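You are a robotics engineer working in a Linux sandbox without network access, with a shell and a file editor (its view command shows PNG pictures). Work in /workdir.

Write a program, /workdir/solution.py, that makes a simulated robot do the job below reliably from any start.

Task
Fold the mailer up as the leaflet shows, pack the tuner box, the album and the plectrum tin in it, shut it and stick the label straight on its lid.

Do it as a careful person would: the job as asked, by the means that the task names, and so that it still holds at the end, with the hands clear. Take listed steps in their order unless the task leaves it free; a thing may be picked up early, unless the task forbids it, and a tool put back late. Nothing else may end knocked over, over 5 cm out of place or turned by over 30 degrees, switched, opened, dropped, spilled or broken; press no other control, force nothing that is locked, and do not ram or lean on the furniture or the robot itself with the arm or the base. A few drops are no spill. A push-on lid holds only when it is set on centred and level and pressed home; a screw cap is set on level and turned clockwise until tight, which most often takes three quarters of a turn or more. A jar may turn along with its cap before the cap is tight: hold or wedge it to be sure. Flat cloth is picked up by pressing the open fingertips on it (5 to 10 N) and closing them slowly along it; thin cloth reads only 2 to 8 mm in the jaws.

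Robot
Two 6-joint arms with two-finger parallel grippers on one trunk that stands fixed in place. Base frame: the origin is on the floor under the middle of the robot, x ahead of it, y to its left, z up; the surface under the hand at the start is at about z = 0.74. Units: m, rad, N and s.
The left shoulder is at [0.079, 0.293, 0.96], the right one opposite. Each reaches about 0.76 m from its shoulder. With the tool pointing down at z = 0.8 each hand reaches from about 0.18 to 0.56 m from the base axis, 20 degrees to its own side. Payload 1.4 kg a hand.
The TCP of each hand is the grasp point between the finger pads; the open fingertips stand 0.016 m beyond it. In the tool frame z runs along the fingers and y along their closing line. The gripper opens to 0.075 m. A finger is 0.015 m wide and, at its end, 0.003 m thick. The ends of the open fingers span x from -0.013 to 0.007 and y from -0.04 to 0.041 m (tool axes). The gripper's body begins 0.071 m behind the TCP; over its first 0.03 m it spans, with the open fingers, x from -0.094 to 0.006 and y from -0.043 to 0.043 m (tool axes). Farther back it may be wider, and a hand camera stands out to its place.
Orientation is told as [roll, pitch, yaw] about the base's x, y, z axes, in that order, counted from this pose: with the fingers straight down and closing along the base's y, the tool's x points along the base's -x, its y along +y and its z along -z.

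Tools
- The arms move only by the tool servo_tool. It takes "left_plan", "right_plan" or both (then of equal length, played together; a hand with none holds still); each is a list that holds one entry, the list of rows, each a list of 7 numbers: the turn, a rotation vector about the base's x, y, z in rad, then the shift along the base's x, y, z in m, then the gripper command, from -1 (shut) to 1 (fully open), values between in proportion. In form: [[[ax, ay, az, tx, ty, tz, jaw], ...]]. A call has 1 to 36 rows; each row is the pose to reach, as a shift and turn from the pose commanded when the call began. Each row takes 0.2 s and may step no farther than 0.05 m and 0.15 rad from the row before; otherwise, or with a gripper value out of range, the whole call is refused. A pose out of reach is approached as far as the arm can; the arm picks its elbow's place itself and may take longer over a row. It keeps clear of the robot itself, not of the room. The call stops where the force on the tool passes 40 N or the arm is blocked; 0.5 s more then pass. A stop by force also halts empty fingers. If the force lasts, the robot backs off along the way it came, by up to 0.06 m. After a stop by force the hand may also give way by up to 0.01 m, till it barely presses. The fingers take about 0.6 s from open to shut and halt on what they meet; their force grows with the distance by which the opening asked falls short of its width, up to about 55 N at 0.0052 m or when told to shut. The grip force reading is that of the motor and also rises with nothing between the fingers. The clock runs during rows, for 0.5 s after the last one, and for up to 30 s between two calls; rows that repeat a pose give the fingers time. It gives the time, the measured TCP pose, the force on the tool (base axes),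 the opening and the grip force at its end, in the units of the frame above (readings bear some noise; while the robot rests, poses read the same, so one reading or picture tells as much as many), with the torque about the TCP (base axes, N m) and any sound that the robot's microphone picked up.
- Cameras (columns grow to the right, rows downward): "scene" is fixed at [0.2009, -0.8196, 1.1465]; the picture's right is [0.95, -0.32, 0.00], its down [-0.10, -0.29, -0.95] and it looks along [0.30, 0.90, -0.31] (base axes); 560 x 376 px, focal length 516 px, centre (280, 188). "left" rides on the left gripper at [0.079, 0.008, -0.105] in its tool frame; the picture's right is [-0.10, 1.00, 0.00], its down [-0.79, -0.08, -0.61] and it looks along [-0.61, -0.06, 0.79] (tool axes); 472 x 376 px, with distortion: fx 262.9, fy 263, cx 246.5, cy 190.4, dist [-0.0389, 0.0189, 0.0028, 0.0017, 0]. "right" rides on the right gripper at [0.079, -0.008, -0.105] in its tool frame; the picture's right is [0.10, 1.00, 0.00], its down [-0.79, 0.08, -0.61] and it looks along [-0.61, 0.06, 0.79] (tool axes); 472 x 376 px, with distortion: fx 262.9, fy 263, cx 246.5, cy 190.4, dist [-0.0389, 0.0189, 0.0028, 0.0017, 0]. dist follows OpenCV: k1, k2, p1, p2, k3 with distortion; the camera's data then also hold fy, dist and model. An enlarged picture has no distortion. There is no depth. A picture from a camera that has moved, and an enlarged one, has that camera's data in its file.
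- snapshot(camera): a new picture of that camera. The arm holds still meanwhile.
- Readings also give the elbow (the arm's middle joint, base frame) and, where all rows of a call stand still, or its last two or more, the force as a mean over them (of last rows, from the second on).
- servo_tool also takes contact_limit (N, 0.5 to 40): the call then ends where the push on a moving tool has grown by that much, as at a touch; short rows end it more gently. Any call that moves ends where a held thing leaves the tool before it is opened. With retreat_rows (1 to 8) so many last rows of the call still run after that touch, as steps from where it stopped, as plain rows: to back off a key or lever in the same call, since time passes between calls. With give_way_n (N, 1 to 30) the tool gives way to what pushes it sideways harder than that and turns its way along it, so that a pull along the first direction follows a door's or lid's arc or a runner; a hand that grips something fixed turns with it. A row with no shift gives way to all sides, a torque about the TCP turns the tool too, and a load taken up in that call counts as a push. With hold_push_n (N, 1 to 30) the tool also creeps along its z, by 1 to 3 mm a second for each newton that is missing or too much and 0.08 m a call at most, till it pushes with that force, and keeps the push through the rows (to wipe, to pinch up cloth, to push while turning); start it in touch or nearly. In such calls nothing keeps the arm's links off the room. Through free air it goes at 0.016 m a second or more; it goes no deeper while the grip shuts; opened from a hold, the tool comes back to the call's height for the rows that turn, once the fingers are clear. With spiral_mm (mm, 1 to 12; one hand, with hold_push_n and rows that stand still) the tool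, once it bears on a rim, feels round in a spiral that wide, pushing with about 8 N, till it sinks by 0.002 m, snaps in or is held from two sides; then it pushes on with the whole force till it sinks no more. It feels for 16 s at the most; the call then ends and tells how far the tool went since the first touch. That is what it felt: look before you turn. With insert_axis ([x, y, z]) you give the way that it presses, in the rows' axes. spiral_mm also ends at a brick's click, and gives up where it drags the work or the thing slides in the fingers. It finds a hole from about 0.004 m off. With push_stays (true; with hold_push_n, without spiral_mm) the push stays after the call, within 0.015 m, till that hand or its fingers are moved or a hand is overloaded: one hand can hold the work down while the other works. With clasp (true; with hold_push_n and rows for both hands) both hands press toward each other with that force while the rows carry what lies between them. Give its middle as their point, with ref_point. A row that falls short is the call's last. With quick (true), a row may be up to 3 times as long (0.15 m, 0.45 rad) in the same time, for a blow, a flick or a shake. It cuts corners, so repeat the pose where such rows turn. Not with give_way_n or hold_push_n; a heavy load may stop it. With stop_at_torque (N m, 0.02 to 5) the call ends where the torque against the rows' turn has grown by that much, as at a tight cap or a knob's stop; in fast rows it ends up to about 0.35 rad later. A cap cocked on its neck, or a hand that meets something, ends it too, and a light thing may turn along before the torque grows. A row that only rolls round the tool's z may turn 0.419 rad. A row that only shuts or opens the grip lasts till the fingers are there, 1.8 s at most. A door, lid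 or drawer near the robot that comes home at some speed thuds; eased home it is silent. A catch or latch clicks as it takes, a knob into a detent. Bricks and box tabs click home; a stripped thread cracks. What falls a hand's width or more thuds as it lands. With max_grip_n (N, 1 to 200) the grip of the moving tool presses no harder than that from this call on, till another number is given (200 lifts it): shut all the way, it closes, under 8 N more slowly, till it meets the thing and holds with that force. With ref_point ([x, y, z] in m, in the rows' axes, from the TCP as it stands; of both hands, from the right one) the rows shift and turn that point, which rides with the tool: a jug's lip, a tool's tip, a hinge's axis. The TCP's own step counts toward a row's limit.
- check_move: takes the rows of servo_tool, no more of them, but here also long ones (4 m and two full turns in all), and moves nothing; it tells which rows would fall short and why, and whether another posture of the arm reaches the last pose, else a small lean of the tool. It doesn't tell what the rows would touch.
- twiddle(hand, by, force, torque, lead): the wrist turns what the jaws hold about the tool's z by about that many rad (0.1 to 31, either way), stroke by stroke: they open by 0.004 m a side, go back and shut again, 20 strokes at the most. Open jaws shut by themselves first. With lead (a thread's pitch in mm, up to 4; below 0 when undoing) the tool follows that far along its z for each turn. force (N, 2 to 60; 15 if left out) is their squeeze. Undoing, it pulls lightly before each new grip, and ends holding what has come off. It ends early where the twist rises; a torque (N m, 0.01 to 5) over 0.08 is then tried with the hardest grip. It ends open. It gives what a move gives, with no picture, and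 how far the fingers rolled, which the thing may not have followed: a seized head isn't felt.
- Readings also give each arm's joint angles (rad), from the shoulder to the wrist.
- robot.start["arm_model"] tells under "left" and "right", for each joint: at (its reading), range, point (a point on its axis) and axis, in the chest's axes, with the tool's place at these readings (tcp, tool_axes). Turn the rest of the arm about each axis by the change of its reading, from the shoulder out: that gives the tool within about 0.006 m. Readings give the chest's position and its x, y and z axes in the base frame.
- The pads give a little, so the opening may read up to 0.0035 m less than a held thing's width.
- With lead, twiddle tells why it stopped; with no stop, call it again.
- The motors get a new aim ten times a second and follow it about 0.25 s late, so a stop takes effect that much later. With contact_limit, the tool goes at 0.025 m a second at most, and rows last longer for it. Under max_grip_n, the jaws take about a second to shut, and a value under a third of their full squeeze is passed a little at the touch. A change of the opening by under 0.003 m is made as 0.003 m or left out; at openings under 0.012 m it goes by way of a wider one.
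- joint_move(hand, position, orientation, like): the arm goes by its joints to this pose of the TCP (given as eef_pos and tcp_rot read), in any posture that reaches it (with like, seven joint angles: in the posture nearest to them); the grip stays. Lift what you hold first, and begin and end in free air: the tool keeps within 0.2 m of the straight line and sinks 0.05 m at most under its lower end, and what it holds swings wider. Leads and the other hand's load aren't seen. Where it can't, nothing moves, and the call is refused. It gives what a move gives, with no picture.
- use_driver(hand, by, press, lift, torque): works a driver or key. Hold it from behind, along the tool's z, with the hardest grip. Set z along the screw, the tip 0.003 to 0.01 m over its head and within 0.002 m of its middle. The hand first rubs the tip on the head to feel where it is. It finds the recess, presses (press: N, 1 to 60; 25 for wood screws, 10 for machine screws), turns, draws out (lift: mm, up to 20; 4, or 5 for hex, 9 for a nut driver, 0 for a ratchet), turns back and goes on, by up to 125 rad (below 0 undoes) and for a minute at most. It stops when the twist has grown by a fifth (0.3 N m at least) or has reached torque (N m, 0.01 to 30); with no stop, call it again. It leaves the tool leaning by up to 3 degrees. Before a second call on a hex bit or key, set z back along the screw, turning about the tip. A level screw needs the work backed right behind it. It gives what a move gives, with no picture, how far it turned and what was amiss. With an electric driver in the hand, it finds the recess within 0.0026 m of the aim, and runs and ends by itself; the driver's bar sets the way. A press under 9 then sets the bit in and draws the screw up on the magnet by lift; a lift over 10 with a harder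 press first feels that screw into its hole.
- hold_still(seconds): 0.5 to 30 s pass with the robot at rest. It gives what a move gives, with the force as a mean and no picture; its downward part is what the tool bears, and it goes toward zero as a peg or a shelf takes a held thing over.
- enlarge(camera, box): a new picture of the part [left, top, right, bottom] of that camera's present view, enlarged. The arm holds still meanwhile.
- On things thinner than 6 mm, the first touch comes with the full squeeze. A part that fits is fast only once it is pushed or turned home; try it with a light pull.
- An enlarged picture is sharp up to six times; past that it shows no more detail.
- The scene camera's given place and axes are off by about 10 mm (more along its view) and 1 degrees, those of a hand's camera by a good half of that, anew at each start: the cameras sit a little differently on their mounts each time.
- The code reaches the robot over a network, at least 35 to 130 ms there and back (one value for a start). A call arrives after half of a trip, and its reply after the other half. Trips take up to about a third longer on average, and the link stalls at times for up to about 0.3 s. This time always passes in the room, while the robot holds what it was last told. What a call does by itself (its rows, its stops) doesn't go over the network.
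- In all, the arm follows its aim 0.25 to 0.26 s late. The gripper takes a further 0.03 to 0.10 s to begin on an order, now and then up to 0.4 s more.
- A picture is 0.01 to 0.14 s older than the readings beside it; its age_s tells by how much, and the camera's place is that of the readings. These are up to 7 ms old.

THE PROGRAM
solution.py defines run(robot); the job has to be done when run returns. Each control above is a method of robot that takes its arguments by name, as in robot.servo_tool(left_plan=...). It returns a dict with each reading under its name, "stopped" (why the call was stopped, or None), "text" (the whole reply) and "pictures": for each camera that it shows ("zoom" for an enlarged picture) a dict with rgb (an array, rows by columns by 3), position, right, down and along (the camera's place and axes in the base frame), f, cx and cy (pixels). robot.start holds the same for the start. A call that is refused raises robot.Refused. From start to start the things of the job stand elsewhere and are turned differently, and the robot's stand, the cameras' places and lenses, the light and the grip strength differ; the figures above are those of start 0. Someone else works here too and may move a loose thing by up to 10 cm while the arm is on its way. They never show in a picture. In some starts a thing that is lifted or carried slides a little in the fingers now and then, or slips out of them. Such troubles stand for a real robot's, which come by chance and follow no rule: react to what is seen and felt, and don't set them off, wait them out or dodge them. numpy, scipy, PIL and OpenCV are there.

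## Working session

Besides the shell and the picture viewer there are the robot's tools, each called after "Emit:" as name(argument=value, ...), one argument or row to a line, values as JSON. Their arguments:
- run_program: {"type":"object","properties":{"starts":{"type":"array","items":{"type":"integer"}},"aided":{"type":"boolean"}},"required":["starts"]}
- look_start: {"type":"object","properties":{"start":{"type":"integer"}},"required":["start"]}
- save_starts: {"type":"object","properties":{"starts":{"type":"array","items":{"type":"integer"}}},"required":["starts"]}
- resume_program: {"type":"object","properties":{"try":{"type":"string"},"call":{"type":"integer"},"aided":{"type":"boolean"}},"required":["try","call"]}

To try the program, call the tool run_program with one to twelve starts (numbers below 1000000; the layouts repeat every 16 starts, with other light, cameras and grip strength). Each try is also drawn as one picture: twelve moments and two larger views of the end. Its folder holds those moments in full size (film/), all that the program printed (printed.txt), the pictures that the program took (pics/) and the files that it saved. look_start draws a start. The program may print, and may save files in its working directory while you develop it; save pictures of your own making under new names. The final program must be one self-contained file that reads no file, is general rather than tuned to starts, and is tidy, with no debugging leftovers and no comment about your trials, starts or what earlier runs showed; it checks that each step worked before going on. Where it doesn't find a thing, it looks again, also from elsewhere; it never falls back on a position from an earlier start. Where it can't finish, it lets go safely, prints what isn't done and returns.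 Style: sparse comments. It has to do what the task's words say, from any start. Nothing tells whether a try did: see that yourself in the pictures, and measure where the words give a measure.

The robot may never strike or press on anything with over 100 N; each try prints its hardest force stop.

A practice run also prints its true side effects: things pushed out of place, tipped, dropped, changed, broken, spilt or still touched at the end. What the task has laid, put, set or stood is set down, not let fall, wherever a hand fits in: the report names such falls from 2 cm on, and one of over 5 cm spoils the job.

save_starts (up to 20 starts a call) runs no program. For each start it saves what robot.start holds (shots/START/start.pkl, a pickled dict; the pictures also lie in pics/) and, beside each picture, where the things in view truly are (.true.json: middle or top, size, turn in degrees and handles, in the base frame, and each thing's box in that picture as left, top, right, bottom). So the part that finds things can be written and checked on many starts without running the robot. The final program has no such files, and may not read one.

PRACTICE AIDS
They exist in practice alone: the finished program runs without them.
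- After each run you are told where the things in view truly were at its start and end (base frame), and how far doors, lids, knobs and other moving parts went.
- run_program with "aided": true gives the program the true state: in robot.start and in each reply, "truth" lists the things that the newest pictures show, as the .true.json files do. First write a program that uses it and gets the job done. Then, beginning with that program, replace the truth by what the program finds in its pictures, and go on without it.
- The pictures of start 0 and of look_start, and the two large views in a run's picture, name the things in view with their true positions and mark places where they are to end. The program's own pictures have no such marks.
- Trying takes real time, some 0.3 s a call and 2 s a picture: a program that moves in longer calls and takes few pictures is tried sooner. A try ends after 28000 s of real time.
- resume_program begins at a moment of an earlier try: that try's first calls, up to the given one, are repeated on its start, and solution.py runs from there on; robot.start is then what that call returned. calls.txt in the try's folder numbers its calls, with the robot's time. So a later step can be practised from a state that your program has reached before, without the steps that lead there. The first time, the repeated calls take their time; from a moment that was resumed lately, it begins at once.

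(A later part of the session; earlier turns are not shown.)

```bash
cd /workdir; wc -l src/*.py; python3 rep.py 097 170 | head -120
```

```text
    91 src/base.py
   198 src/dev.py
   115 src/fit.py
   275 src/folds.py
   142 src/hands.py
   415 src/job.py
   128 src/label.py
    13 src/main.py
   246 src/motion.py
   201 src/plan.py
   236 src/table.py
   200 src/things.py
   300 src/vision.py
   172 src/world.py
  2732 total
##### 097_start107
[3] !! call 155 stopped: stopped in row 2 (right hand): force at 40 N (the readings are from after the stop); the commanded pose is now the me
[3] !! call 191 stopped: stopped in row 2 (right hand): the held thing left the tool
[5] plan front_ear_plan r 0 [102 97 97 0 0 7 8 3 0 0]
[5] plan front_ear_plan r 0 [102 97 97 0 0 7 8 24 61 77]
[8] sight 402 l 0.67 [-2.5 18.3 -2.8]
[8] look 457 3 share 0.78 moved [-0. 3.] 0.0 err [-0.4 2.7] 0.3 back 89/87.8(0.2) lid -3/0.4(0.8) outer_l 90/89.6(0.8) top_l 88/79.3(0.9) inner_l 92/99.9(0.0)
[9] look 474 3 share 0.77 moved [0. 1.] -0.0 err [0.8 0.3] -0.0 front 89/None(0.9) top_l 88/79.2(0.8) inner_l 91/100.0(0.0)
[9] !! call 489 stopped: stopped in row 6 (right hand): force at 40 N (the readings are from after the stop); the commanded pose is now the me
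[9] look 504 3 share 0.55 moved [-1. 3.] 1.0 err [1.6 0.1] 0.0 top_l 88/79.1(0.4) inner_l 91/100.2(0.0) outer_r 88/82.9(0.3) top_r 6/17.5(0.0) fear_r 79/89.1(0.0)
[9] !! call 506 stopped: stopped in row 1 (right hand): the held thing left the tool
[9] look 538 3 share 0.70 moved [ 0. -1.] 0.4 err [ 1.8 -0.2] 0.5 top_l 88/79.1(0.8) inner_l 91/100.2(0.0) outer_r 90/89.6(0.8) top_r 88/93.6(0.9) inner_r 91/None(0.0)
[10] look 567 3 share 0.67 moved [-0. 0.] 0.0 err [ 1.8 -0.2] 0.5 top_l 88/79.1(0.8) inner_l 91/100.2(0.0) top_r 88/93.5(0.9)
[11] look 594 3 share 0.67 moved [0. 0.] -0.0 err [ 1.9 -0.2] 0.5 top_l 88/79.1(0.9) inner_l 91/100.2(0.0) top_r 88/93.5(0.9)
[12] look 621 3 share 0.67 moved [-0. 0.] 0.0 err [ 1.6 -0. ] 0.5 top_l 88/79.1(0.8) inner_l 91/100.2(0.0) top_r 88/93.5(0.9)
[13] == 13 pack the plectrum tin | call 621 t 1282 | (0.351 0.012 -3) tuner [ -1 -41 12] -86/0 album [ -8 -37 29] -87/0 plect [ 0 47 11] -90/0
[13] look 645 3 share 0.67 moved [ 3. -1.] 0.2 err [1.6 0.5] -0.4 lid -2/-1.2(0.9) tuck 69/66.0(0.6) top_l 88/79.0(0.9) inner_l 91/100.2(0.0) top_r 88/93.4(0.9)
[14] !! call 651 stopped: stopped in row 19 (left hand): the held thing left the tool
[14] look 660 3 share 0.69 moved [ 2. -4.] -0.3 err [1.2 0.2] -0.1 lid 2/1.6(0.7) tuck 81/80.0(0.8) top_l 88/79.0(0.8) inner_l 91/100.2(0.0) top_r 88/93.4(0.9)
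[15] look 687 3 share 0.69 moved [-1. -4.] 0.4 err [1.6 1.2] 0.3 lid -2/-1.4(0.9) top_l 88/78.9(0.9) inner_l 91/100.3(0.0) wing_l 95/92.1(0.6) top_r 88/93.1(0.9)
[16] look 712 3 share 0.66 moved [-3. 3.] -0.2 err [0.9 1.3] -0.2 lid -2/-1.4(0.9) top_l 88/78.8(0.8) inner_l 91/100.4(0.0) top_r 88/92.7(0.8) wing_r 91/92.6(0.6)
[17] look 752 3 share 0.63 moved [-7. 5.] 1.7 err [0.8 3.7] 0.3 lid 86/90.8(0.4) tuck 87/88.8(0.5) top_l 88/78.8(0.9) inner_l 91/100.4(0.0) top_r 88/92.6(0.9) inner_r 91/86.7(
[17] look 762 3 share 0.63 moved [-2. 5.] -0.2 err [0.8 3.9] 0.2 lid 86/90.8(0.3) tuck 87/None(0.5) top_l 88/78.8(0.8) inner_l 91/100.4(0.0) top_r 88/92.6(0.9) inner_r 91/86.7
[17] look 765 3 share 0.55 moved [ 0. -3.] 0.0 err [1.1 1.2] 0.2 top_l 88/78.8(0.9) inner_l 91/100.4(0.0) top_r 88/92.6(0.9) inner_r 91/86.7(0.0)
[18] held label [-1.4 1.7 -0.4] [ 0.6 -1. -0.2] 0.25 0.83
[19] == 19 stick the label on | call 822 t 1762 |
[19] look 825 3 share 0.54 moved [-2. 2.] -0.3 err top_l 88/78.8(0.9) inner_l 91/100.4(0.0) top_r 88/92.6(0.9) inner_r 91/86.8(0.0)
[20] == 20 smooth the label | call 854 t 1834 |
##### 097_start109
[3] !! call 234 stopped: stopped in row 2 (right hand): force at 40 N (the readings are from after the stop); the commanded pose is now the me
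[9] look 579 3 share 0.43 moved [-0. -4.] 0.8 err [-0.3 -3.3] -0.1 outer_r 94/86.3(0.3) top_r 6/17.7(0.1) fear_r 80/89.4(0.1)
[13] == 13 pack the plectrum tin | call 694 t 1352 | (0.378 0.005 -1) tuner [ -1 -38 12] -90/0 album [ 0 -41 29] -89/0 plect [ 0 50 11] -87/0
[17] FAILED: the lid isn't shut
[17] FAILED: the lid isn't shut
[17] FAILED: the lid isn't shut
[17] FAILED: the lid isn't shut
[17] STOPPED at 17 shut the lid the lid isn't shut
##### 097_start65
[5] plan front_ear_plan r 0 [ 47 46 48 0 0 15 20 45 91 116]
[13] == 13 pack the plectrum tin | call 540 t 1132 | (0.352 0.002 -4) tuner [ 0 -43 12] -90/0 album [ -1 -38 29] -90/0 plect [ 6 45 11] -89/0
[14] !! call 570 stopped: stopped in row 19 (left hand): the held thing left the tool
[14] !! call 571 stopped: stopped in row 1 (left hand): the held thing left the tool
[17] FAILED: the lid isn't shut
[17] plan steady_plan r 3 [ 42 156 127 124]
[17] look 692 3 share 0.49 moved [-9. 10.] 6.7 err [-2.1 4. ] 0.1 top_r 88/93.8(0.1) inner_r 92/85.5(0.0)
[17] look 699 3 share 0.42 moved [-7. 5.] 6.4 err [-3.1 3.4] -0.1 top_r 88/93.7(0.2) inner_r 92/85.6(0.0)
[18] held label [ 6.2 -1.7 -2.1] [ 0.5 -1. 8.3] 0.24 0.79
[19] == 19 stick the label on | call 814 t 1711 |
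[20] == 20 smooth the label | call 846 t 1782 |
##### 097_start70
[1] label 1.1533539
[8] look 397 3 share 0.10 moved [-219. 58.] -92.8 err [ -85. -118.] -13.2 back 90/88.1(0.0) lid -7/0.2(0.0) outer_l 90/89.6(0.0) top_l 88/93.9(0.0) inner_l 92/85.4(0.0)
[9] !! call 398 heard: thud
[9] look 407 3 share 0.11 moved [-145. 135.] 9.8 err [-16.4 -19.1] -35.4 lid -7/-2.2(0.0) top_l 88/93.8(0.1) inner_l 92/85.6(0.0) outer_r 1/5.6(0.2) fear_r 79/63.7(0.0)
[9] sight 407 l 0.11 [132.1 148.2 0. ]
[9] FAILED: the mailer has moved
[9] look 417 3 share 0.14 moved [-3. 13.] 35.8 err [ 1.7 -14.8] -1.5 lid -8/-1.7(0.1) top_l 88/93.7(0.0) inner_l 92/85.6(0.0) outer_r 46/4.0(0.3) top_r -2/1.5(0.1) inner_r -2
[9] look 427 3 share 0.12 moved [-14. 10.] -1.1 err [-0.1 2.4] -2.7 lid -8/-1.7(0.2) top_l 88/93.7(0.1) inner_l 92/85.7(0.0) fear_r 79/69.7(0.0)
[9] sight 427 l 0.12 [ 0.2 16.9 0. ]
[9] look 437 3 share 0.33 moved [-11. -16.] -6.6 err [ -1.1 -13.7] -0.9 lid -4/0.2(0.3) top_l 88/93.5(0.0) inner_l 92/85.8(0.0) outer_r 48/2.6(0.4) fear_r 79/69.9(0.3)
[9] look 444 3 share 0.36 moved [-14. -9.] -5.5 err [ -0.6 -16.6] -0.8 top_l 88/93.5(0.0) inner_l 92/85.8(0.0) outer_r 49/2.6(0.4) fear_r 79/69.9(0.3)
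[9] look 451 3 share 0.33 moved [-7. -6.] -4.3 err [ 0.3 -18.9] -0.6 top_l 88/93.5(0.0) inner_l 92/85.8(0.0) outer_r 51/2.6(0.4) fear_r 79/69.9(0.3)
[9] look 459 3 share 0.63 moved [ 1. 13.] 2.0 err [-0.5 0.3] 0.4 front 89/None(0.8) top_l 88/93.5(0.9) inner_l 92/85.9(0.0) fear_r 79/70.0(0.2)
[9] look 477 3 share 0.47 moved [-0. -0.] 0.1 err [-0.1 -0.8] 0.2 top_l 88/93.4(0.0) inner_l 91/86.0(0.5) outer_r 50/0.7(0.0) fear_r 79/70.0(0.2)
[9] look 490 3 share 0.65 moved [-0. 1.] 0.3 err [-0.2 0.2] 0.0 top_l 88/93.4(0.7) inner_l 91/86.0(0.0) outer_r 3/0.2(0.8) top_r 6/25.2(0.2) inner_r 6/-0.8(0.4) fear_r 79/71.
[9] FAILED: a side wall slipped off the finger
[9] look 501 3 share 0.75 moved [1. 0.] -0.0 err [0.3 0.2] -0.0 top_l 88/93.4(0.8) inner_l 91/86.0(0.0) outer_r -1/None(0.9) top_r 17/25.2(0.6) inner_r 10/-0.8(1.0) fear_r 78
[9] look 525 3 share 0.67 moved [1. 6.] -0.3 err [0.1 0.1] -0.2 top_l 88/93.3(0.6) inner_l 91/86.1(0.0) outer_r 7/0.2(0.4) top_r 6/27.7(0.0) inner_r 6/-0.7(0.5) fear_r 78/72.
[9] FAILED: a side wall slipped off the finger
[9] look 536 3 share 0.75 moved [ 0. -0.] 0.1 err [ 0.2 -0.1] -0.1 top_l 88/93.3(0.8) inner_l 91/86.1(0.0) outer_r -2/None(0.9) top_r 16/27.7(0.6) inner_r 16/-0.7(0.9) fear_r
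[9] look 559 3 share 0.71 moved [2. 3.] -0.1 err [-0.4 -0. ] 0.6 top_l 88/93.2(0.7) inner_l 91/86.2(0.0) outer_r 2/0.1(0.6) top_r 6/31.6(0.4) inner_r 6/-0.6(0.2)
[9] FAILED: a side wall slipped off the finger
[9] STOPPED at 9 lock the right side a side wall slipped off the finger
##### 097_start71
[3] FAILED: the front wall stays flat
[3] FAILED: the front wall stays flat
[3] !! call 584 right hand out of reach, : row 4 (row 4: the arm would meet the robot's body; short by 0.006 m and 0.017 rad)
[3] FAILED: the front wall stays flat
[3] !! call 645 right hand out of reach, : row 1 (row 1: the arm would meet the robot's body; short by 0.012 m and 0.035 rad)
[3] !! call 646 right hand out of reach, : row 4 (row 4: the arm would meet the robot's body; short by 0.005 m and 0.017 rad)
[3] !! call 647 right hand out of reach, : row 3 (row 3: the arm would meet the robot's body; short by 0.008 m and 0.017 rad)
[3] !! call 660 right hand out of reach, : row 6 (row 6: the arm would meet the robot's body; short by 0.005 m and 0.017 rad)
[3] FAILED: a flap's edge was not caught
[3] STOPPED at 3 raise the front wall a flap's edge was not caught
##### 097_start80
[13] == 13 pack the plectrum tin | call 600 t 1258 | (0.369 0.015 -2) tuner [ -2 -42 12] -88/0 album [ -2 -39 29] -87/0 plect [ 0 51 11] -90/0
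[18] held label [-1.5 -3.2 0.1] [-0.8 -0.1 -0.6] 0.25 0.56
[19] == 19 stick the label on | call 805 t 1758 |
[20] == 20 smooth the label | call 835 t 1829 |
##### 097_start87
[3] !! call 182 stopped: stopped in row 2 (right hand): the held thing left the tool
[4] !! call 267 stopped: stopped in row 12 (left hand): force at 40 N (the readings are from after the stop); the commanded pose is now the me
[4] look 279 2 share 0.73 moved [0. 1.] -1.4 err [-1.2 4. ] 0.7 back 4/6.9(0.2) wing_l 18/9.5(0.7)
[9] look 489 3 share 0.55 moved [5. 6.] 1.0 err [0.2 0.9] 0.6 top_l 88/93.7(0.8) inner_l 92/85.7(0.0) outer_r 87/79.5(0.3) top_r 6/21.7(0.1) fear_r 78/88.9(0.2)
[13] == 13 pack the plectrum tin | call 601 t 1252 | (0.366 0.031 -1) tuner [ 5 -45 12] -89/0 album [ 0 -40 29] -88/0 plect [ 2 48 11] -90/0
[18] held label [-0.4 4.5 0.4] [ 0.8 -1. -5.6] 0.23 0.68
[19] == 19 stick the label on | call 802 t 1742 |
[20] == 20 smooth the label | call 834 t 1813 |
##### 097_start95
[13] == 13 pack the plectrum tin | call 621 t 1307 | (0.354 0.009 -2) tuner [ -1 -42 12] -88/0 album [ 0 -40 29] -88/0 plect [ 0 50 11] -90/0
[17] !! call 752 stopped: stopped in row 1 (left hand): the held thing left the tool
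[18] held label [-0.9 1.2 -3.8] [-1.1 -0.4 -1.5] 0.22 0.57
[19] == 19 stick the label on | call 836 t 1831 |
[20] == 20 smooth the label | call 868 t 1904 |
```

```bash
cd /workdir; cat src/folds.py
```

```text
NAME = {1: "l", -1: "r"}
STEADY = 12.0  # N with which the mailer is held down by its front wall
FRONT = 87  # degrees; leaning in, the front wall would be in the way of the inner side walls


def radians(**angles):
    return {n: a * D for n, a in angles.items()}


class Folds(Hands):
    """How the hands go about each fold."""

    def prise_plan(self, arm, panel, edge, out, roll=44, lean=(0.1, 0), other=None):
        o, choices = self.way(*out), []
        pivot = app(self.frame(panel), [*edge, 0]) - 0.0705 * o
        pivot[2] = TABLE + THICK
        other = self.occupied(self.other(arm)) if other is None else other
        for s in (-1, 1):
            def aim(a, up=0.0):
                leans = [(Y * s, o * np.cos(a * D) + Z * np.sin(a * D), 30), (Z, self.way(*lean, -1), 3)]
                return Aim(pivot + up * Z, [0, -s * 0.0375, 0], leans, 0.075, -(0 if up else HOLD) * Z, self.things(), other, touch=not up)
            choices.append([aim(-2.3, 0.03), aim(-2.3), aim(roll / 2), aim(roll)])
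        return self.plan(arm, choices, 4)

    def take_edge(self, plan):
        """Stands one finger beyond a flat flap's crease and squeezes the other on its edge."""
        arm, far, offset = plan.arm, plan.aims[0].on, 0.0
        inward = unit(plan.poses[1][:3, :3] @ far * [1, 1, 0])
        for _ in range(4):
            self.land(arm, shift(self.approach(plan)[1], offset * inward))
            arm.lever = 0.4 * far
            self.move({arm: [Way(push=-HOLD * Z), Way(push=2.5 * inward - HOLD * Z)]})
            self.move({arm: Way(opening=0.0)}, hold=3, max_grip_n=10)
            if arm.width > 0.063:
                arm.rest()
                return
            offset += 0.003 if arm.width > 0.052 else -0.003
            self.leave_edge(arm)
        raise Failed("a flap's edge was not caught")

    def roll_edge(self, plan):
        """Rolls the hand about the standing finger, which lifts the edge."""
        arm, poses = plan.arm, plan.poses
        on = unit(plan.aims[0].on) * arm.width / 2
        pivot, arm.lever = app(arm.goal, on), 1.2 * on
        turns = [blend(poses[k], poses[k + 1], t)[:3, :3] for k in (1, 2) for t in (0.5, 1)]
        return [Way(pose(R, pivot - R @ on)) for R in turns]

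    def leave_edge(self, arm):
        self.move({arm: Way(opening=0.075, push=NO_PUSH)}, max_grip_n=200)
        arm.lever = np.zeros(3)
        arm.rest()
        self.move({arm: Way(shift(arm.goal, 0.03 * Z))})

    def hook(self, panel, edge, out, s, opening, keys, lean=(0.1, 0), other=NOTHING):
        """Aims for a finger that takes a raised flap by its edge and swings it up; shut fingers use their outside.

        A key is (hinge angles, how far the tip is past the edge, force along the flap, force across it, undercut)."""
        o, lean, aims = self.way(*out), self.way(*lean, -1), []
        for angles, depth, along, across, undercut in keys:
            T = self.frame(panel, **angles)
            by_tip = (o * np.cos(undercut * D) - Z * np.sin(undercut * D)) @ T[:3, :3] @ [*out, 0] < 0
            at, up = app(T, [*(np.array(edge) - depth * by_tip * np.array(out)), 0]), depth * (not by_tip)
            on = [0, s * (opening / 2 if opening else -0.003 - 0.19 * up), -up]
            tilt = (undercut + (0 if opening else 11)) * D
            leans = [(Y * s, o * np.cos(tilt) - Z * np.sin(tilt), ramp(T[2, 2], [0.3, 0.9], [8, 20])), (Z, lean, 4)]
            if not aims:
                aims = [Aim(at + 0.009 * o + up * Z, on, leans, opening, things=self.things(), other=other, touch=not up) for up in (0.035, 0)]
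            aims.append(Aim(at, on, leans, opening, T[:3, :3] @ [*(-along * np.array(out)), across], self.things([panel], **angles), other))
        return aims

    def pinch(self, panel, place, along, s, angles, opening=0.0, back=0.0, push=NO_PUSH, on=0, skip=(), firm=25, other=NOTHING, dip=0.0):
        """The aim for fingers astride a flap, pointing along it or dipping under it."""
        T = self.frame(panel, **angles)
        z = T[:3, :3] @ unit([*along, 0])
        z, normal = z * np.cos(dip) - T[:3, 2] * np.sin(dip), T[:3, 2] * np.cos(dip) + z * np.sin(dip)
        at = app(T, [*place, MID * (1 - abs(on)) - 0.02 * np.sin(dip)]) - back * z
        return Aim(at, [0, -on * s * opening / 2, 0], [(Y * s, normal, 25), (Z, z, firm)], opening, push, self.things([panel, *skip], **angles), other)

    def front_plan(self, arm, now, other=NOTHING):
        """Hooks the front wall up, takes it between the fingers and bends it over."""
        choices, v = [], 0.05 * arm.side
        for s in (-1, 1):
            keys = [(radians(front=a), ramp(a, [now, max(32, now + 5)], [min(0.0625 * np.sin(now * D), 0.02) + 0.001, 0.011]), ramp(a, [25, 60], [6.5, 1]),
                     ramp(a, [now, max(20, now + 5)], [0.5, 4.5]), 16)
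                    for a in np.maximum((now, now + 5, now / 2 + 18, 36, 48, 60, 74), now)]
            aims = self.hook("front", (-0.129, v), (-1, 0), s, 0.04, keys, other=other)
            grasp = ("front", (-0.1, v), (1, -0.62 * arm.side), -s)
            aims.append(self.pinch(*grasp, radians(front=78), 0.04, push=self.way(1, 0, 0.15) * 4, on=1))
            aims.append(self.pinch(*grasp, radians(front=78)))
            aims += [self.pinch(*grasp, radians(front=a), push=-8 * Z) for a in (92, 110, 125, 139, 152)]
            choices.append(aims)
        return self.plan(arm, choices, 5)

    def front_ear_plan(self, arm, other=NOTHING):
        """Takes a front ear by its edge and bends it round."""
        k, ear = arm.side, "fear_" + NAME[arm.side]
        grasp = (ear, (-0.099, k * 0.146), (1, 0), -k)
        now, front = self.degrees(ear), min(self.degrees("front"), 88)
        aims = [self.pinch(*grasp, {}, 0.035, back) for back in (0.05, 0.0)]
        aims += [self.pinch(*grasp, radians(**{ear: max(a, now)}, front=front), other=other) for a in (now, 20, 45, 70, 92, 112, 132, 152)]
        return self.plan(arm, [aims], 1)

    def slip_under(self, under, length):
        """The aims that bring a fingertip down on the table and along it to where `under` has it."""
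        under.at[2] = TABLE
        back = -length * unit(under.leans[1][1] * [1, 1, 0])
        return [Aim(under.at + back + up * Z, under.on, under.leans, under.opening, things=self.things(), touch=not up) for up in (0.035, 0)] + [under]

    def side_grip(self, panel, k, s, angles, place, slant, opening, force=(0, 0), dip=0, on=0):
        """The aim for fingers astride a flap of the back wall or lid; force is (along the back wall, across it)."""
        push = self.frame("back", **angles)[:3, :3] @ [-force[0], 0, force[1]]
        along = (np.sin(slant * D), -k * np.cos(slant * D))
        return self.pinch(panel, (place[0], k * place[1]), along, s, angles, opening, push=push, on=on, firm=6 if opening else 20, dip=dip * D)

    def back_plan(self, arm):
        """Slides a finger under a lid wing, swings lid and back wall up, takes the wing and bends them over."""
        k, wing, choices = arm.side, "wing_" + NAME[arm.side], []
        for s in (-1, 1):
            def aim(a, place, slant, dip=0, opening=0.024, force=(0, 2.5), bent=8, on=1):
                return self.side_grip(wing, k, s, radians(back=a, lid=min(a, 2), **{wing: bent}), place, slant, opening, force, dip, on)
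            aims = self.slip_under(aim(0, (0.187, 0.107), 30, 36, 0.05, (0, 0), 0), 0.06)
            aims += [aim(*key) for key in ((14, (0.187, 0.106), 30, 28, 0.045), (23, (0.185, 0.105), 28, 18, 0.035), (35, (0.182, 0.105), 20, 10, 0.03),
                                           (48, (0.18, 0.106), 5, 3), (65, (0.178, 0.109), -18), (85, (0.176, 0.113), -32), (105, (0.176, 0.116), -32))]
            aims += [aim(105, (0.176, 0.118), -32, 0, 0.0, (4, 2.2), bent, 0) for bent in (5, -24)]
            aims += [aim(a, (0.176, 0.118), -32, 0, 0.0, (ramp(a, [105, 145], [7, 5]), ramp(a, [120, 150], [2.2, 8])), 0, 0) for a in (105, 120, 132, 142, 151)]
            aims.append(aim(90, (0.176, 0.118), -32, 0, 0.0, (0, 0), 0, 0))
            choices.append(aims)
        return self.plan(arm, choices, 4)

    def back_ear_plan(self, arm, other=NOTHING):
        """Pushes a back ear round with the shut fingertips."""
        k, ear = arm.side, "bear_" + NAME[arm.side]
        now, aims = self.degrees(ear), []
        for a, away, up in ((now, 0.016, 0.03), (now, 0.016, 0), (now, 0, 0), *[(a, 0, 0) for a in range(19, 160, 14) if a > now + 8]):
            angles = radians(**{ear: a})
            T = self.frame(ear, **angles)
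            n, out = T[:3, 2], k * T[:3, 1]
            lean = self.way(ramp(a, [15, 120], [0, 0.55]), -k * ramp(a, [40, 140], [0.85, 0.3]), -1)
            camera = self.way(-1, -k * ramp(a, [15, 110], [0, 1.2]))
            aims.append(Aim(app(T, [0.1, k * 0.146, -0.005 - away]) + up * unit(Z + out), leans=[(Z, lean, 6), (X, unit(camera - lean * (camera @ lean)), 3)],
                            push=n * 1.2 * (not away), things=self.things(**angles), other=other, touch=not away, room=0.008 if away else 0.025))
        return self.plan(arm, [aims], 3)

    def upright_plan(self, arm):
        """Takes a lid wing and brings the back wall upright."""
        k, wing, choices = arm.side, "wing_" + NAME[arm.side], []
        now = self.degrees("back")
        for s, slant in ((-1, -30), (1, -30), (-1, -55), (1, -55)):
            def aim(a, opening, back=0.0, force=0):
                place = 0.195 - back * np.sin(slant * D), 0.124 + back * np.cos(slant * D)
                return self.side_grip(wing, k, s, radians(back=a), place, slant, opening, (force, 0))
            choices.append([aim(now, 0.045, 0.06), aim(now, 0.045), aim(now, 0), aim((now + 94) / 2, 0, force=4), aim(94, 0, force=5), aim(88, 0.06), aim(88, 0.06, 0.06)])
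        return self.plan(arm, choices, 4)

    def steady_plan(self, arm, other=NOTHING):
        """Takes the front wall, stands it upright and holds the mailer down by it."""
        choices = []
        for s in (-1, 1):
            for v, slant in ((0.04, 0.6), (0.055, 0.3)):
                def aim(angles, opening=0.0, back=0.0, **more):
                    return self.pinch("front", (-0.101, v * arm.side), (1, -slant * arm.side), s, angles, opening, back, firm=12, other=other, **more)
                choices.append([aim({}, 0.04, 0.06), aim({}, 0.04), aim({}), aim(radians(front=FRONT), push=-STEADY * Z)])
        return self.plan(arm, choices, 20)

    def side_plan(self, arm, begun):
        """Pushes a side wall up from below, rolls its inner half over and squeezes it home between the fingers."""
        k, n, choices = arm.side, NAME[arm.side], []
        outer, top, inner = "outer_" + n, "top_" + n, "inner_" + n
        o, lean = self.way(0, k), self.way(0.2, 0, -1)
        curl = np.clip(self.degrees(top) + self.degrees(inner), 0, 50)
        edge = 0.176 + 0.065 * np.cos(curl * D)

        def shape(a, b):
            bent = ramp(b, [0, 26, 113, 135, 180], [0, 13, 100, 92, 90])
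            return radians(back=88, **{outer: a, top: bent, inner: b - bent})
        for s in (-1, 1):
            def aim(at, tilt, things, opening=0.0, push=NO_PUSH, face=0.003, up=0.0, touch=True):
                leans = [(Y * s, o * np.cos(tilt * D) - Z * np.sin(tilt * D), 20), (Z, lean, 3)]
                return Aim(at, [0, -s * (opening / 2 + face + 0.19 * up), -up], leans, opening, push, things, touch=touch)

            def rest(a, b):
                return self.things([outer, top, inner, "fear_" + n, "bear_" + n], **shape(a, b))
            aims = [aim(self.spot(-0.03, k * (edge + 0.021), 0.045), 46, self.things(back=88 * D), touch=False)]
            aims += [aim(self.spot(-0.03, k * (edge + v), 0.008), 48, rest(0, curl)) for v in (0.013, -0.018)]
            # While the edge rides on the finger, a flat finger lifts the whole wall; a steep one would only curl it.
            for a, tilt, opening in ((12, 54, 0), (26, 56, 0), (42, 52, 0), (58, 43, 0), (74, 33, 0.012), (89, 24, 0.026)):
                T, up = self.frame(inner, **shape(a, curl + 12)), 0.023 * (a + curl + 12 < 101 - tilt)
                at = app(T, [ramp(a, [20, 90], [-0.03, -0.01]), k * (0.241 if up else ramp(a, [58, 89], [0.216, 0.222])), 0])
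                aims.append(aim(at, tilt, rest(a, curl + 12), opening, 1.6 * T[:3, 2] - ramp(a, [12, 58], [1, 0]) * k * T[:3, 1], up=up))
            for b, r, tilt, spare, force in ((26, 41, 24, 0.016, 3), (38, 36, 25, 0.016, 3), (50, 31, 27, 0.016, 4), (63, 27, 30, 0.012, 5), (76, 24, 28, 0.006, 6),
                                             (90, 23, 23, 0.003, 7), (103, 23, 19, 0.002, 7), (115, 23, 16, 0.002, 7), (119, 33, 14, 0.001, 6), (124, 44, 11, 0, 4),
                                             (137, 44, 7, -0.001, 3), (150, 45, 3, 0, 2), (160, 45, 0, 0, 0), (180, 44, 0, -0.01, 0), (180, 50, 0, -0.01, 18)):
                at = app(self.frame(inner, **shape(90, b)), [-0.008, k * (0.178 + r / 1000), 0])
                opening = max(((self.spot(0, k * 0.1095) - at) @ o + spare) / np.cos(tilt * D), 0)
                push = -force * unit(Z + ramp(b, [26, 90], [1.2, 0]) * o)
                aims.append(aim(at, tilt, rest(90, b), opening, push, ramp(b, [76, 105, 160, 180], [0.003, 0, 0, 0.005])))
            if begun:
                aims[:15] = [aim(self.spot(-0.008, k * v, z), 35, rest(90, 180), 0.06, face=0) for v, z in ((0.18, 0.11), (0.18, 0.074), (0.061, 0.08))]
            choices.append(aims)
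        return self.plan(arm, choices, 5)

    def tuck_plan(self, arm):
        """Takes the tuck flap from the side and rolls it over, with the lid leaning back."""
        k = arm.side
        grasp = ("tuck", (0.294, k * 0.068), (-0.24, -k * 0.97), -k)
        aims = [self.pinch(*grasp, {}, 0.04, back) for back in (0.06, 0.0)] + [self.pinch(*grasp, {})]
        aims += [self.pinch(*grasp, radians(tuck=a, lid=lid), firm=15) for a, lid in ((28, 0), (54, -3), (78, -8), (100, -13), (116, -18), (130, -24))]
        return self.plan(arm, [aims + [self.pinch(*grasp, radians(tuck=66, lid=-4), 0.024, back, firm=15) for back in (0, 0.06)]], 2)

    def wing_plan(self, arm):
        """One finger pushes a lid wing round; the other passes behind the lid, and they crimp the crease."""
        k, wing, choices = arm.side, "wing_" + NAME[arm.side], []
        T = self.frame("lid")
        R = T[:3, :3]
        keys = [(0, 0.056, 0.19, -0.018, 0.05, 0), (0, 0.056, 0.141, -0.018, 0.05, 0)]
        for a in (0, 18, 36, 54, 72, 90, 108, 126):
            c, n = np.cos(a * D), np.sin(a * D)
            give = ramp(a, [0, 18, 54, 90, 126], [-0.003, 0.01, 0.01, 0.006, 0])  # the lid yields to the push
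            keys.append((a, 0.056, 0.1005 + 0.041 * c + 0.0015 * n, 0.041 * n - 0.0015 * c + give,
                         ramp(a, [54, 72, 108, 126], [0.05, 0.064, 0.06, 0.044]), ramp(a, [54, 90], [4.2, 3.5])))
        keys += [(142, 0.06, 0.058, 0.029, 0.033, 2), (148, 0.064, 0.038, 0.029, 0.031, 0), (162, 0.064, 0.038, 0.019, 0.0205, 0), (95, 0.064, 0.15, 0.05, 0.07, 0)]
        for s in (-1, 1):
            aims = []
            for a, height, v, ahead, opening, force in keys:
                leans = [(Y * s, R[:, 2], 20), (Z, R @ [-0.57, -k * 0.82, 0], 8)]
                push = force * R @ [0, -k * np.sin(min(a, 100) * D), np.cos(min(a, 100) * D)]
                things = self.things([wing] * bool(v < 0.145) + ["lid"] * (a > 100), **radians(**{wing: a}))
                aims.append(Aim(app(T, [0.1295 + height, k * v, MID + ahead]), [0, s * opening / 2, 0], leans, opening, push, things))
            choices.append(aims)
        return self.plan(arm, choices, 4)

    def cage_plan(self, arm, keys, other=NOTHING):
        """Fingers from above astride the tuck's crease, one on the tuck and one on the lid.

        A key is (lid and tuck angles, each tip's mm from the crease, opening in mm or 0 for both to touch, tilt, N down, N back)."""
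        choices = []
        for s in (-1, 1):
            aims = []
            for lid, tuck, r, reach, opening, tilt, down, back in keys[:1] + keys:
                angles = radians(lid=lid, tuck=tuck)
                front = app(self.frame("tuck", **angles), [0.259 + r / 1000, 0, 0])
                rear = app(self.frame("lid", **angles), [0.259 - reach / 1000, 0, 0])
                across = self.way(np.cos(tilt * D), 0, np.sin(tilt * D)) if opening else unit(rear - front)
                width = opening / 1000 or np.linalg.norm(rear - front)
                at = (front + across * width / 2 if r else rear - across * width / 2) + 0.03 * Z * (not aims)
                leans = [(Y * s, across, 25), (Z, unit(np.cross(self.way(0, 1), across) - 0.45 * self.way(0, arm.side)), 5)]
                push = self.way(1, 0) * back - down * Z
                aims.append(Aim(at, leans=leans, opening=width, push=push, things=self.things(["lid", "tuck"], **angles), other=other))
            choices.append(aims)
        return self.plan(arm, choices, 4)

    def crimp_plan(self, arm):
        """Presses the tuck down along the lid and squeezes their crease."""
        now = self.degrees("tuck")
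        return self.cage_plan(arm, [(0, now, 24, 0, 40, 0, 0, 0), (2, max(now, 86), 24, 0, 38, 0, 3, 0), (3, 105, 27, 0, 36, 0, 4, 0), (2, 122, 30, 0, 32, 0, 4, 0),
                                    (0, 138, 31, 0, 26, 0, 2, 0), (0, 155, 32, 0, 18, 0, 0, 0), (0, 100, 38, 0, 52, 0, 0, 0), (0, 45, 48, 0, 52, 0, 0, 0)])

    def close_plan(self, arm, other=NOTHING):
        """Rides the tuck's crease down, squeezes the tuck in behind the front wall and presses the lid home."""
        lid, tuck = self.degrees("lid"), self.degrees("tuck")
        keys = [(13, 90, 20, 0, 34, 0, 4.5, 0), (25, 90, 21, 0, 32, 0, 3.5, 0), (38, 92, 26, 17, 0, 0, 3, 0), (47, 104, 34, 32, 0, 0, 3, 0.5),
                (54, 114, 41, 44, 0, 0, 3, 1), (61, 116, 42, 50, 0, 0, 3, 1.5), (69, 112, 32, 50, 0, 0, 3, 1.5), (76, 105, 20, 50, 0, 0, 3, 1.5),
                (78, 100, 0, 48, 72, 3, 3, 0), (85, 95, 0, 46, 72, -5, 4, -0.5), (92, 88, 0, 46, 72, -8, 9, -0.5)]
        start = [(lid, tuck, 20, 0, 36, 0, 0, 0), (lid + 3, tuck + 3, 20, 0, 36, 0, 3, 0)]
        return self.cage_plan(arm, start + [key for key in keys if key[0] > lid + 6], other)

    def stop_plan(self, arm, other=NOTHING):
        """Stands the fingertips on the table and slides them up to the back wall."""
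        leans = [(Z, self.way(-0.35, -0.65 * arm.side, -0.7), 3)]
        down, near = [Aim(self.spot(u, 0.01 * arm.side), leans=leans, push=-10 * Z, things=self.things(), other=other, room=0.008) for u in (0.082, 0.072)]
        above = Aim(down.at + self.way(0.3, 0, 1) * 0.035, leans=leans, things=self.things(), touch=False, room=0.01)
        return self.plan(arm, [[above, down, near]], 8)
```

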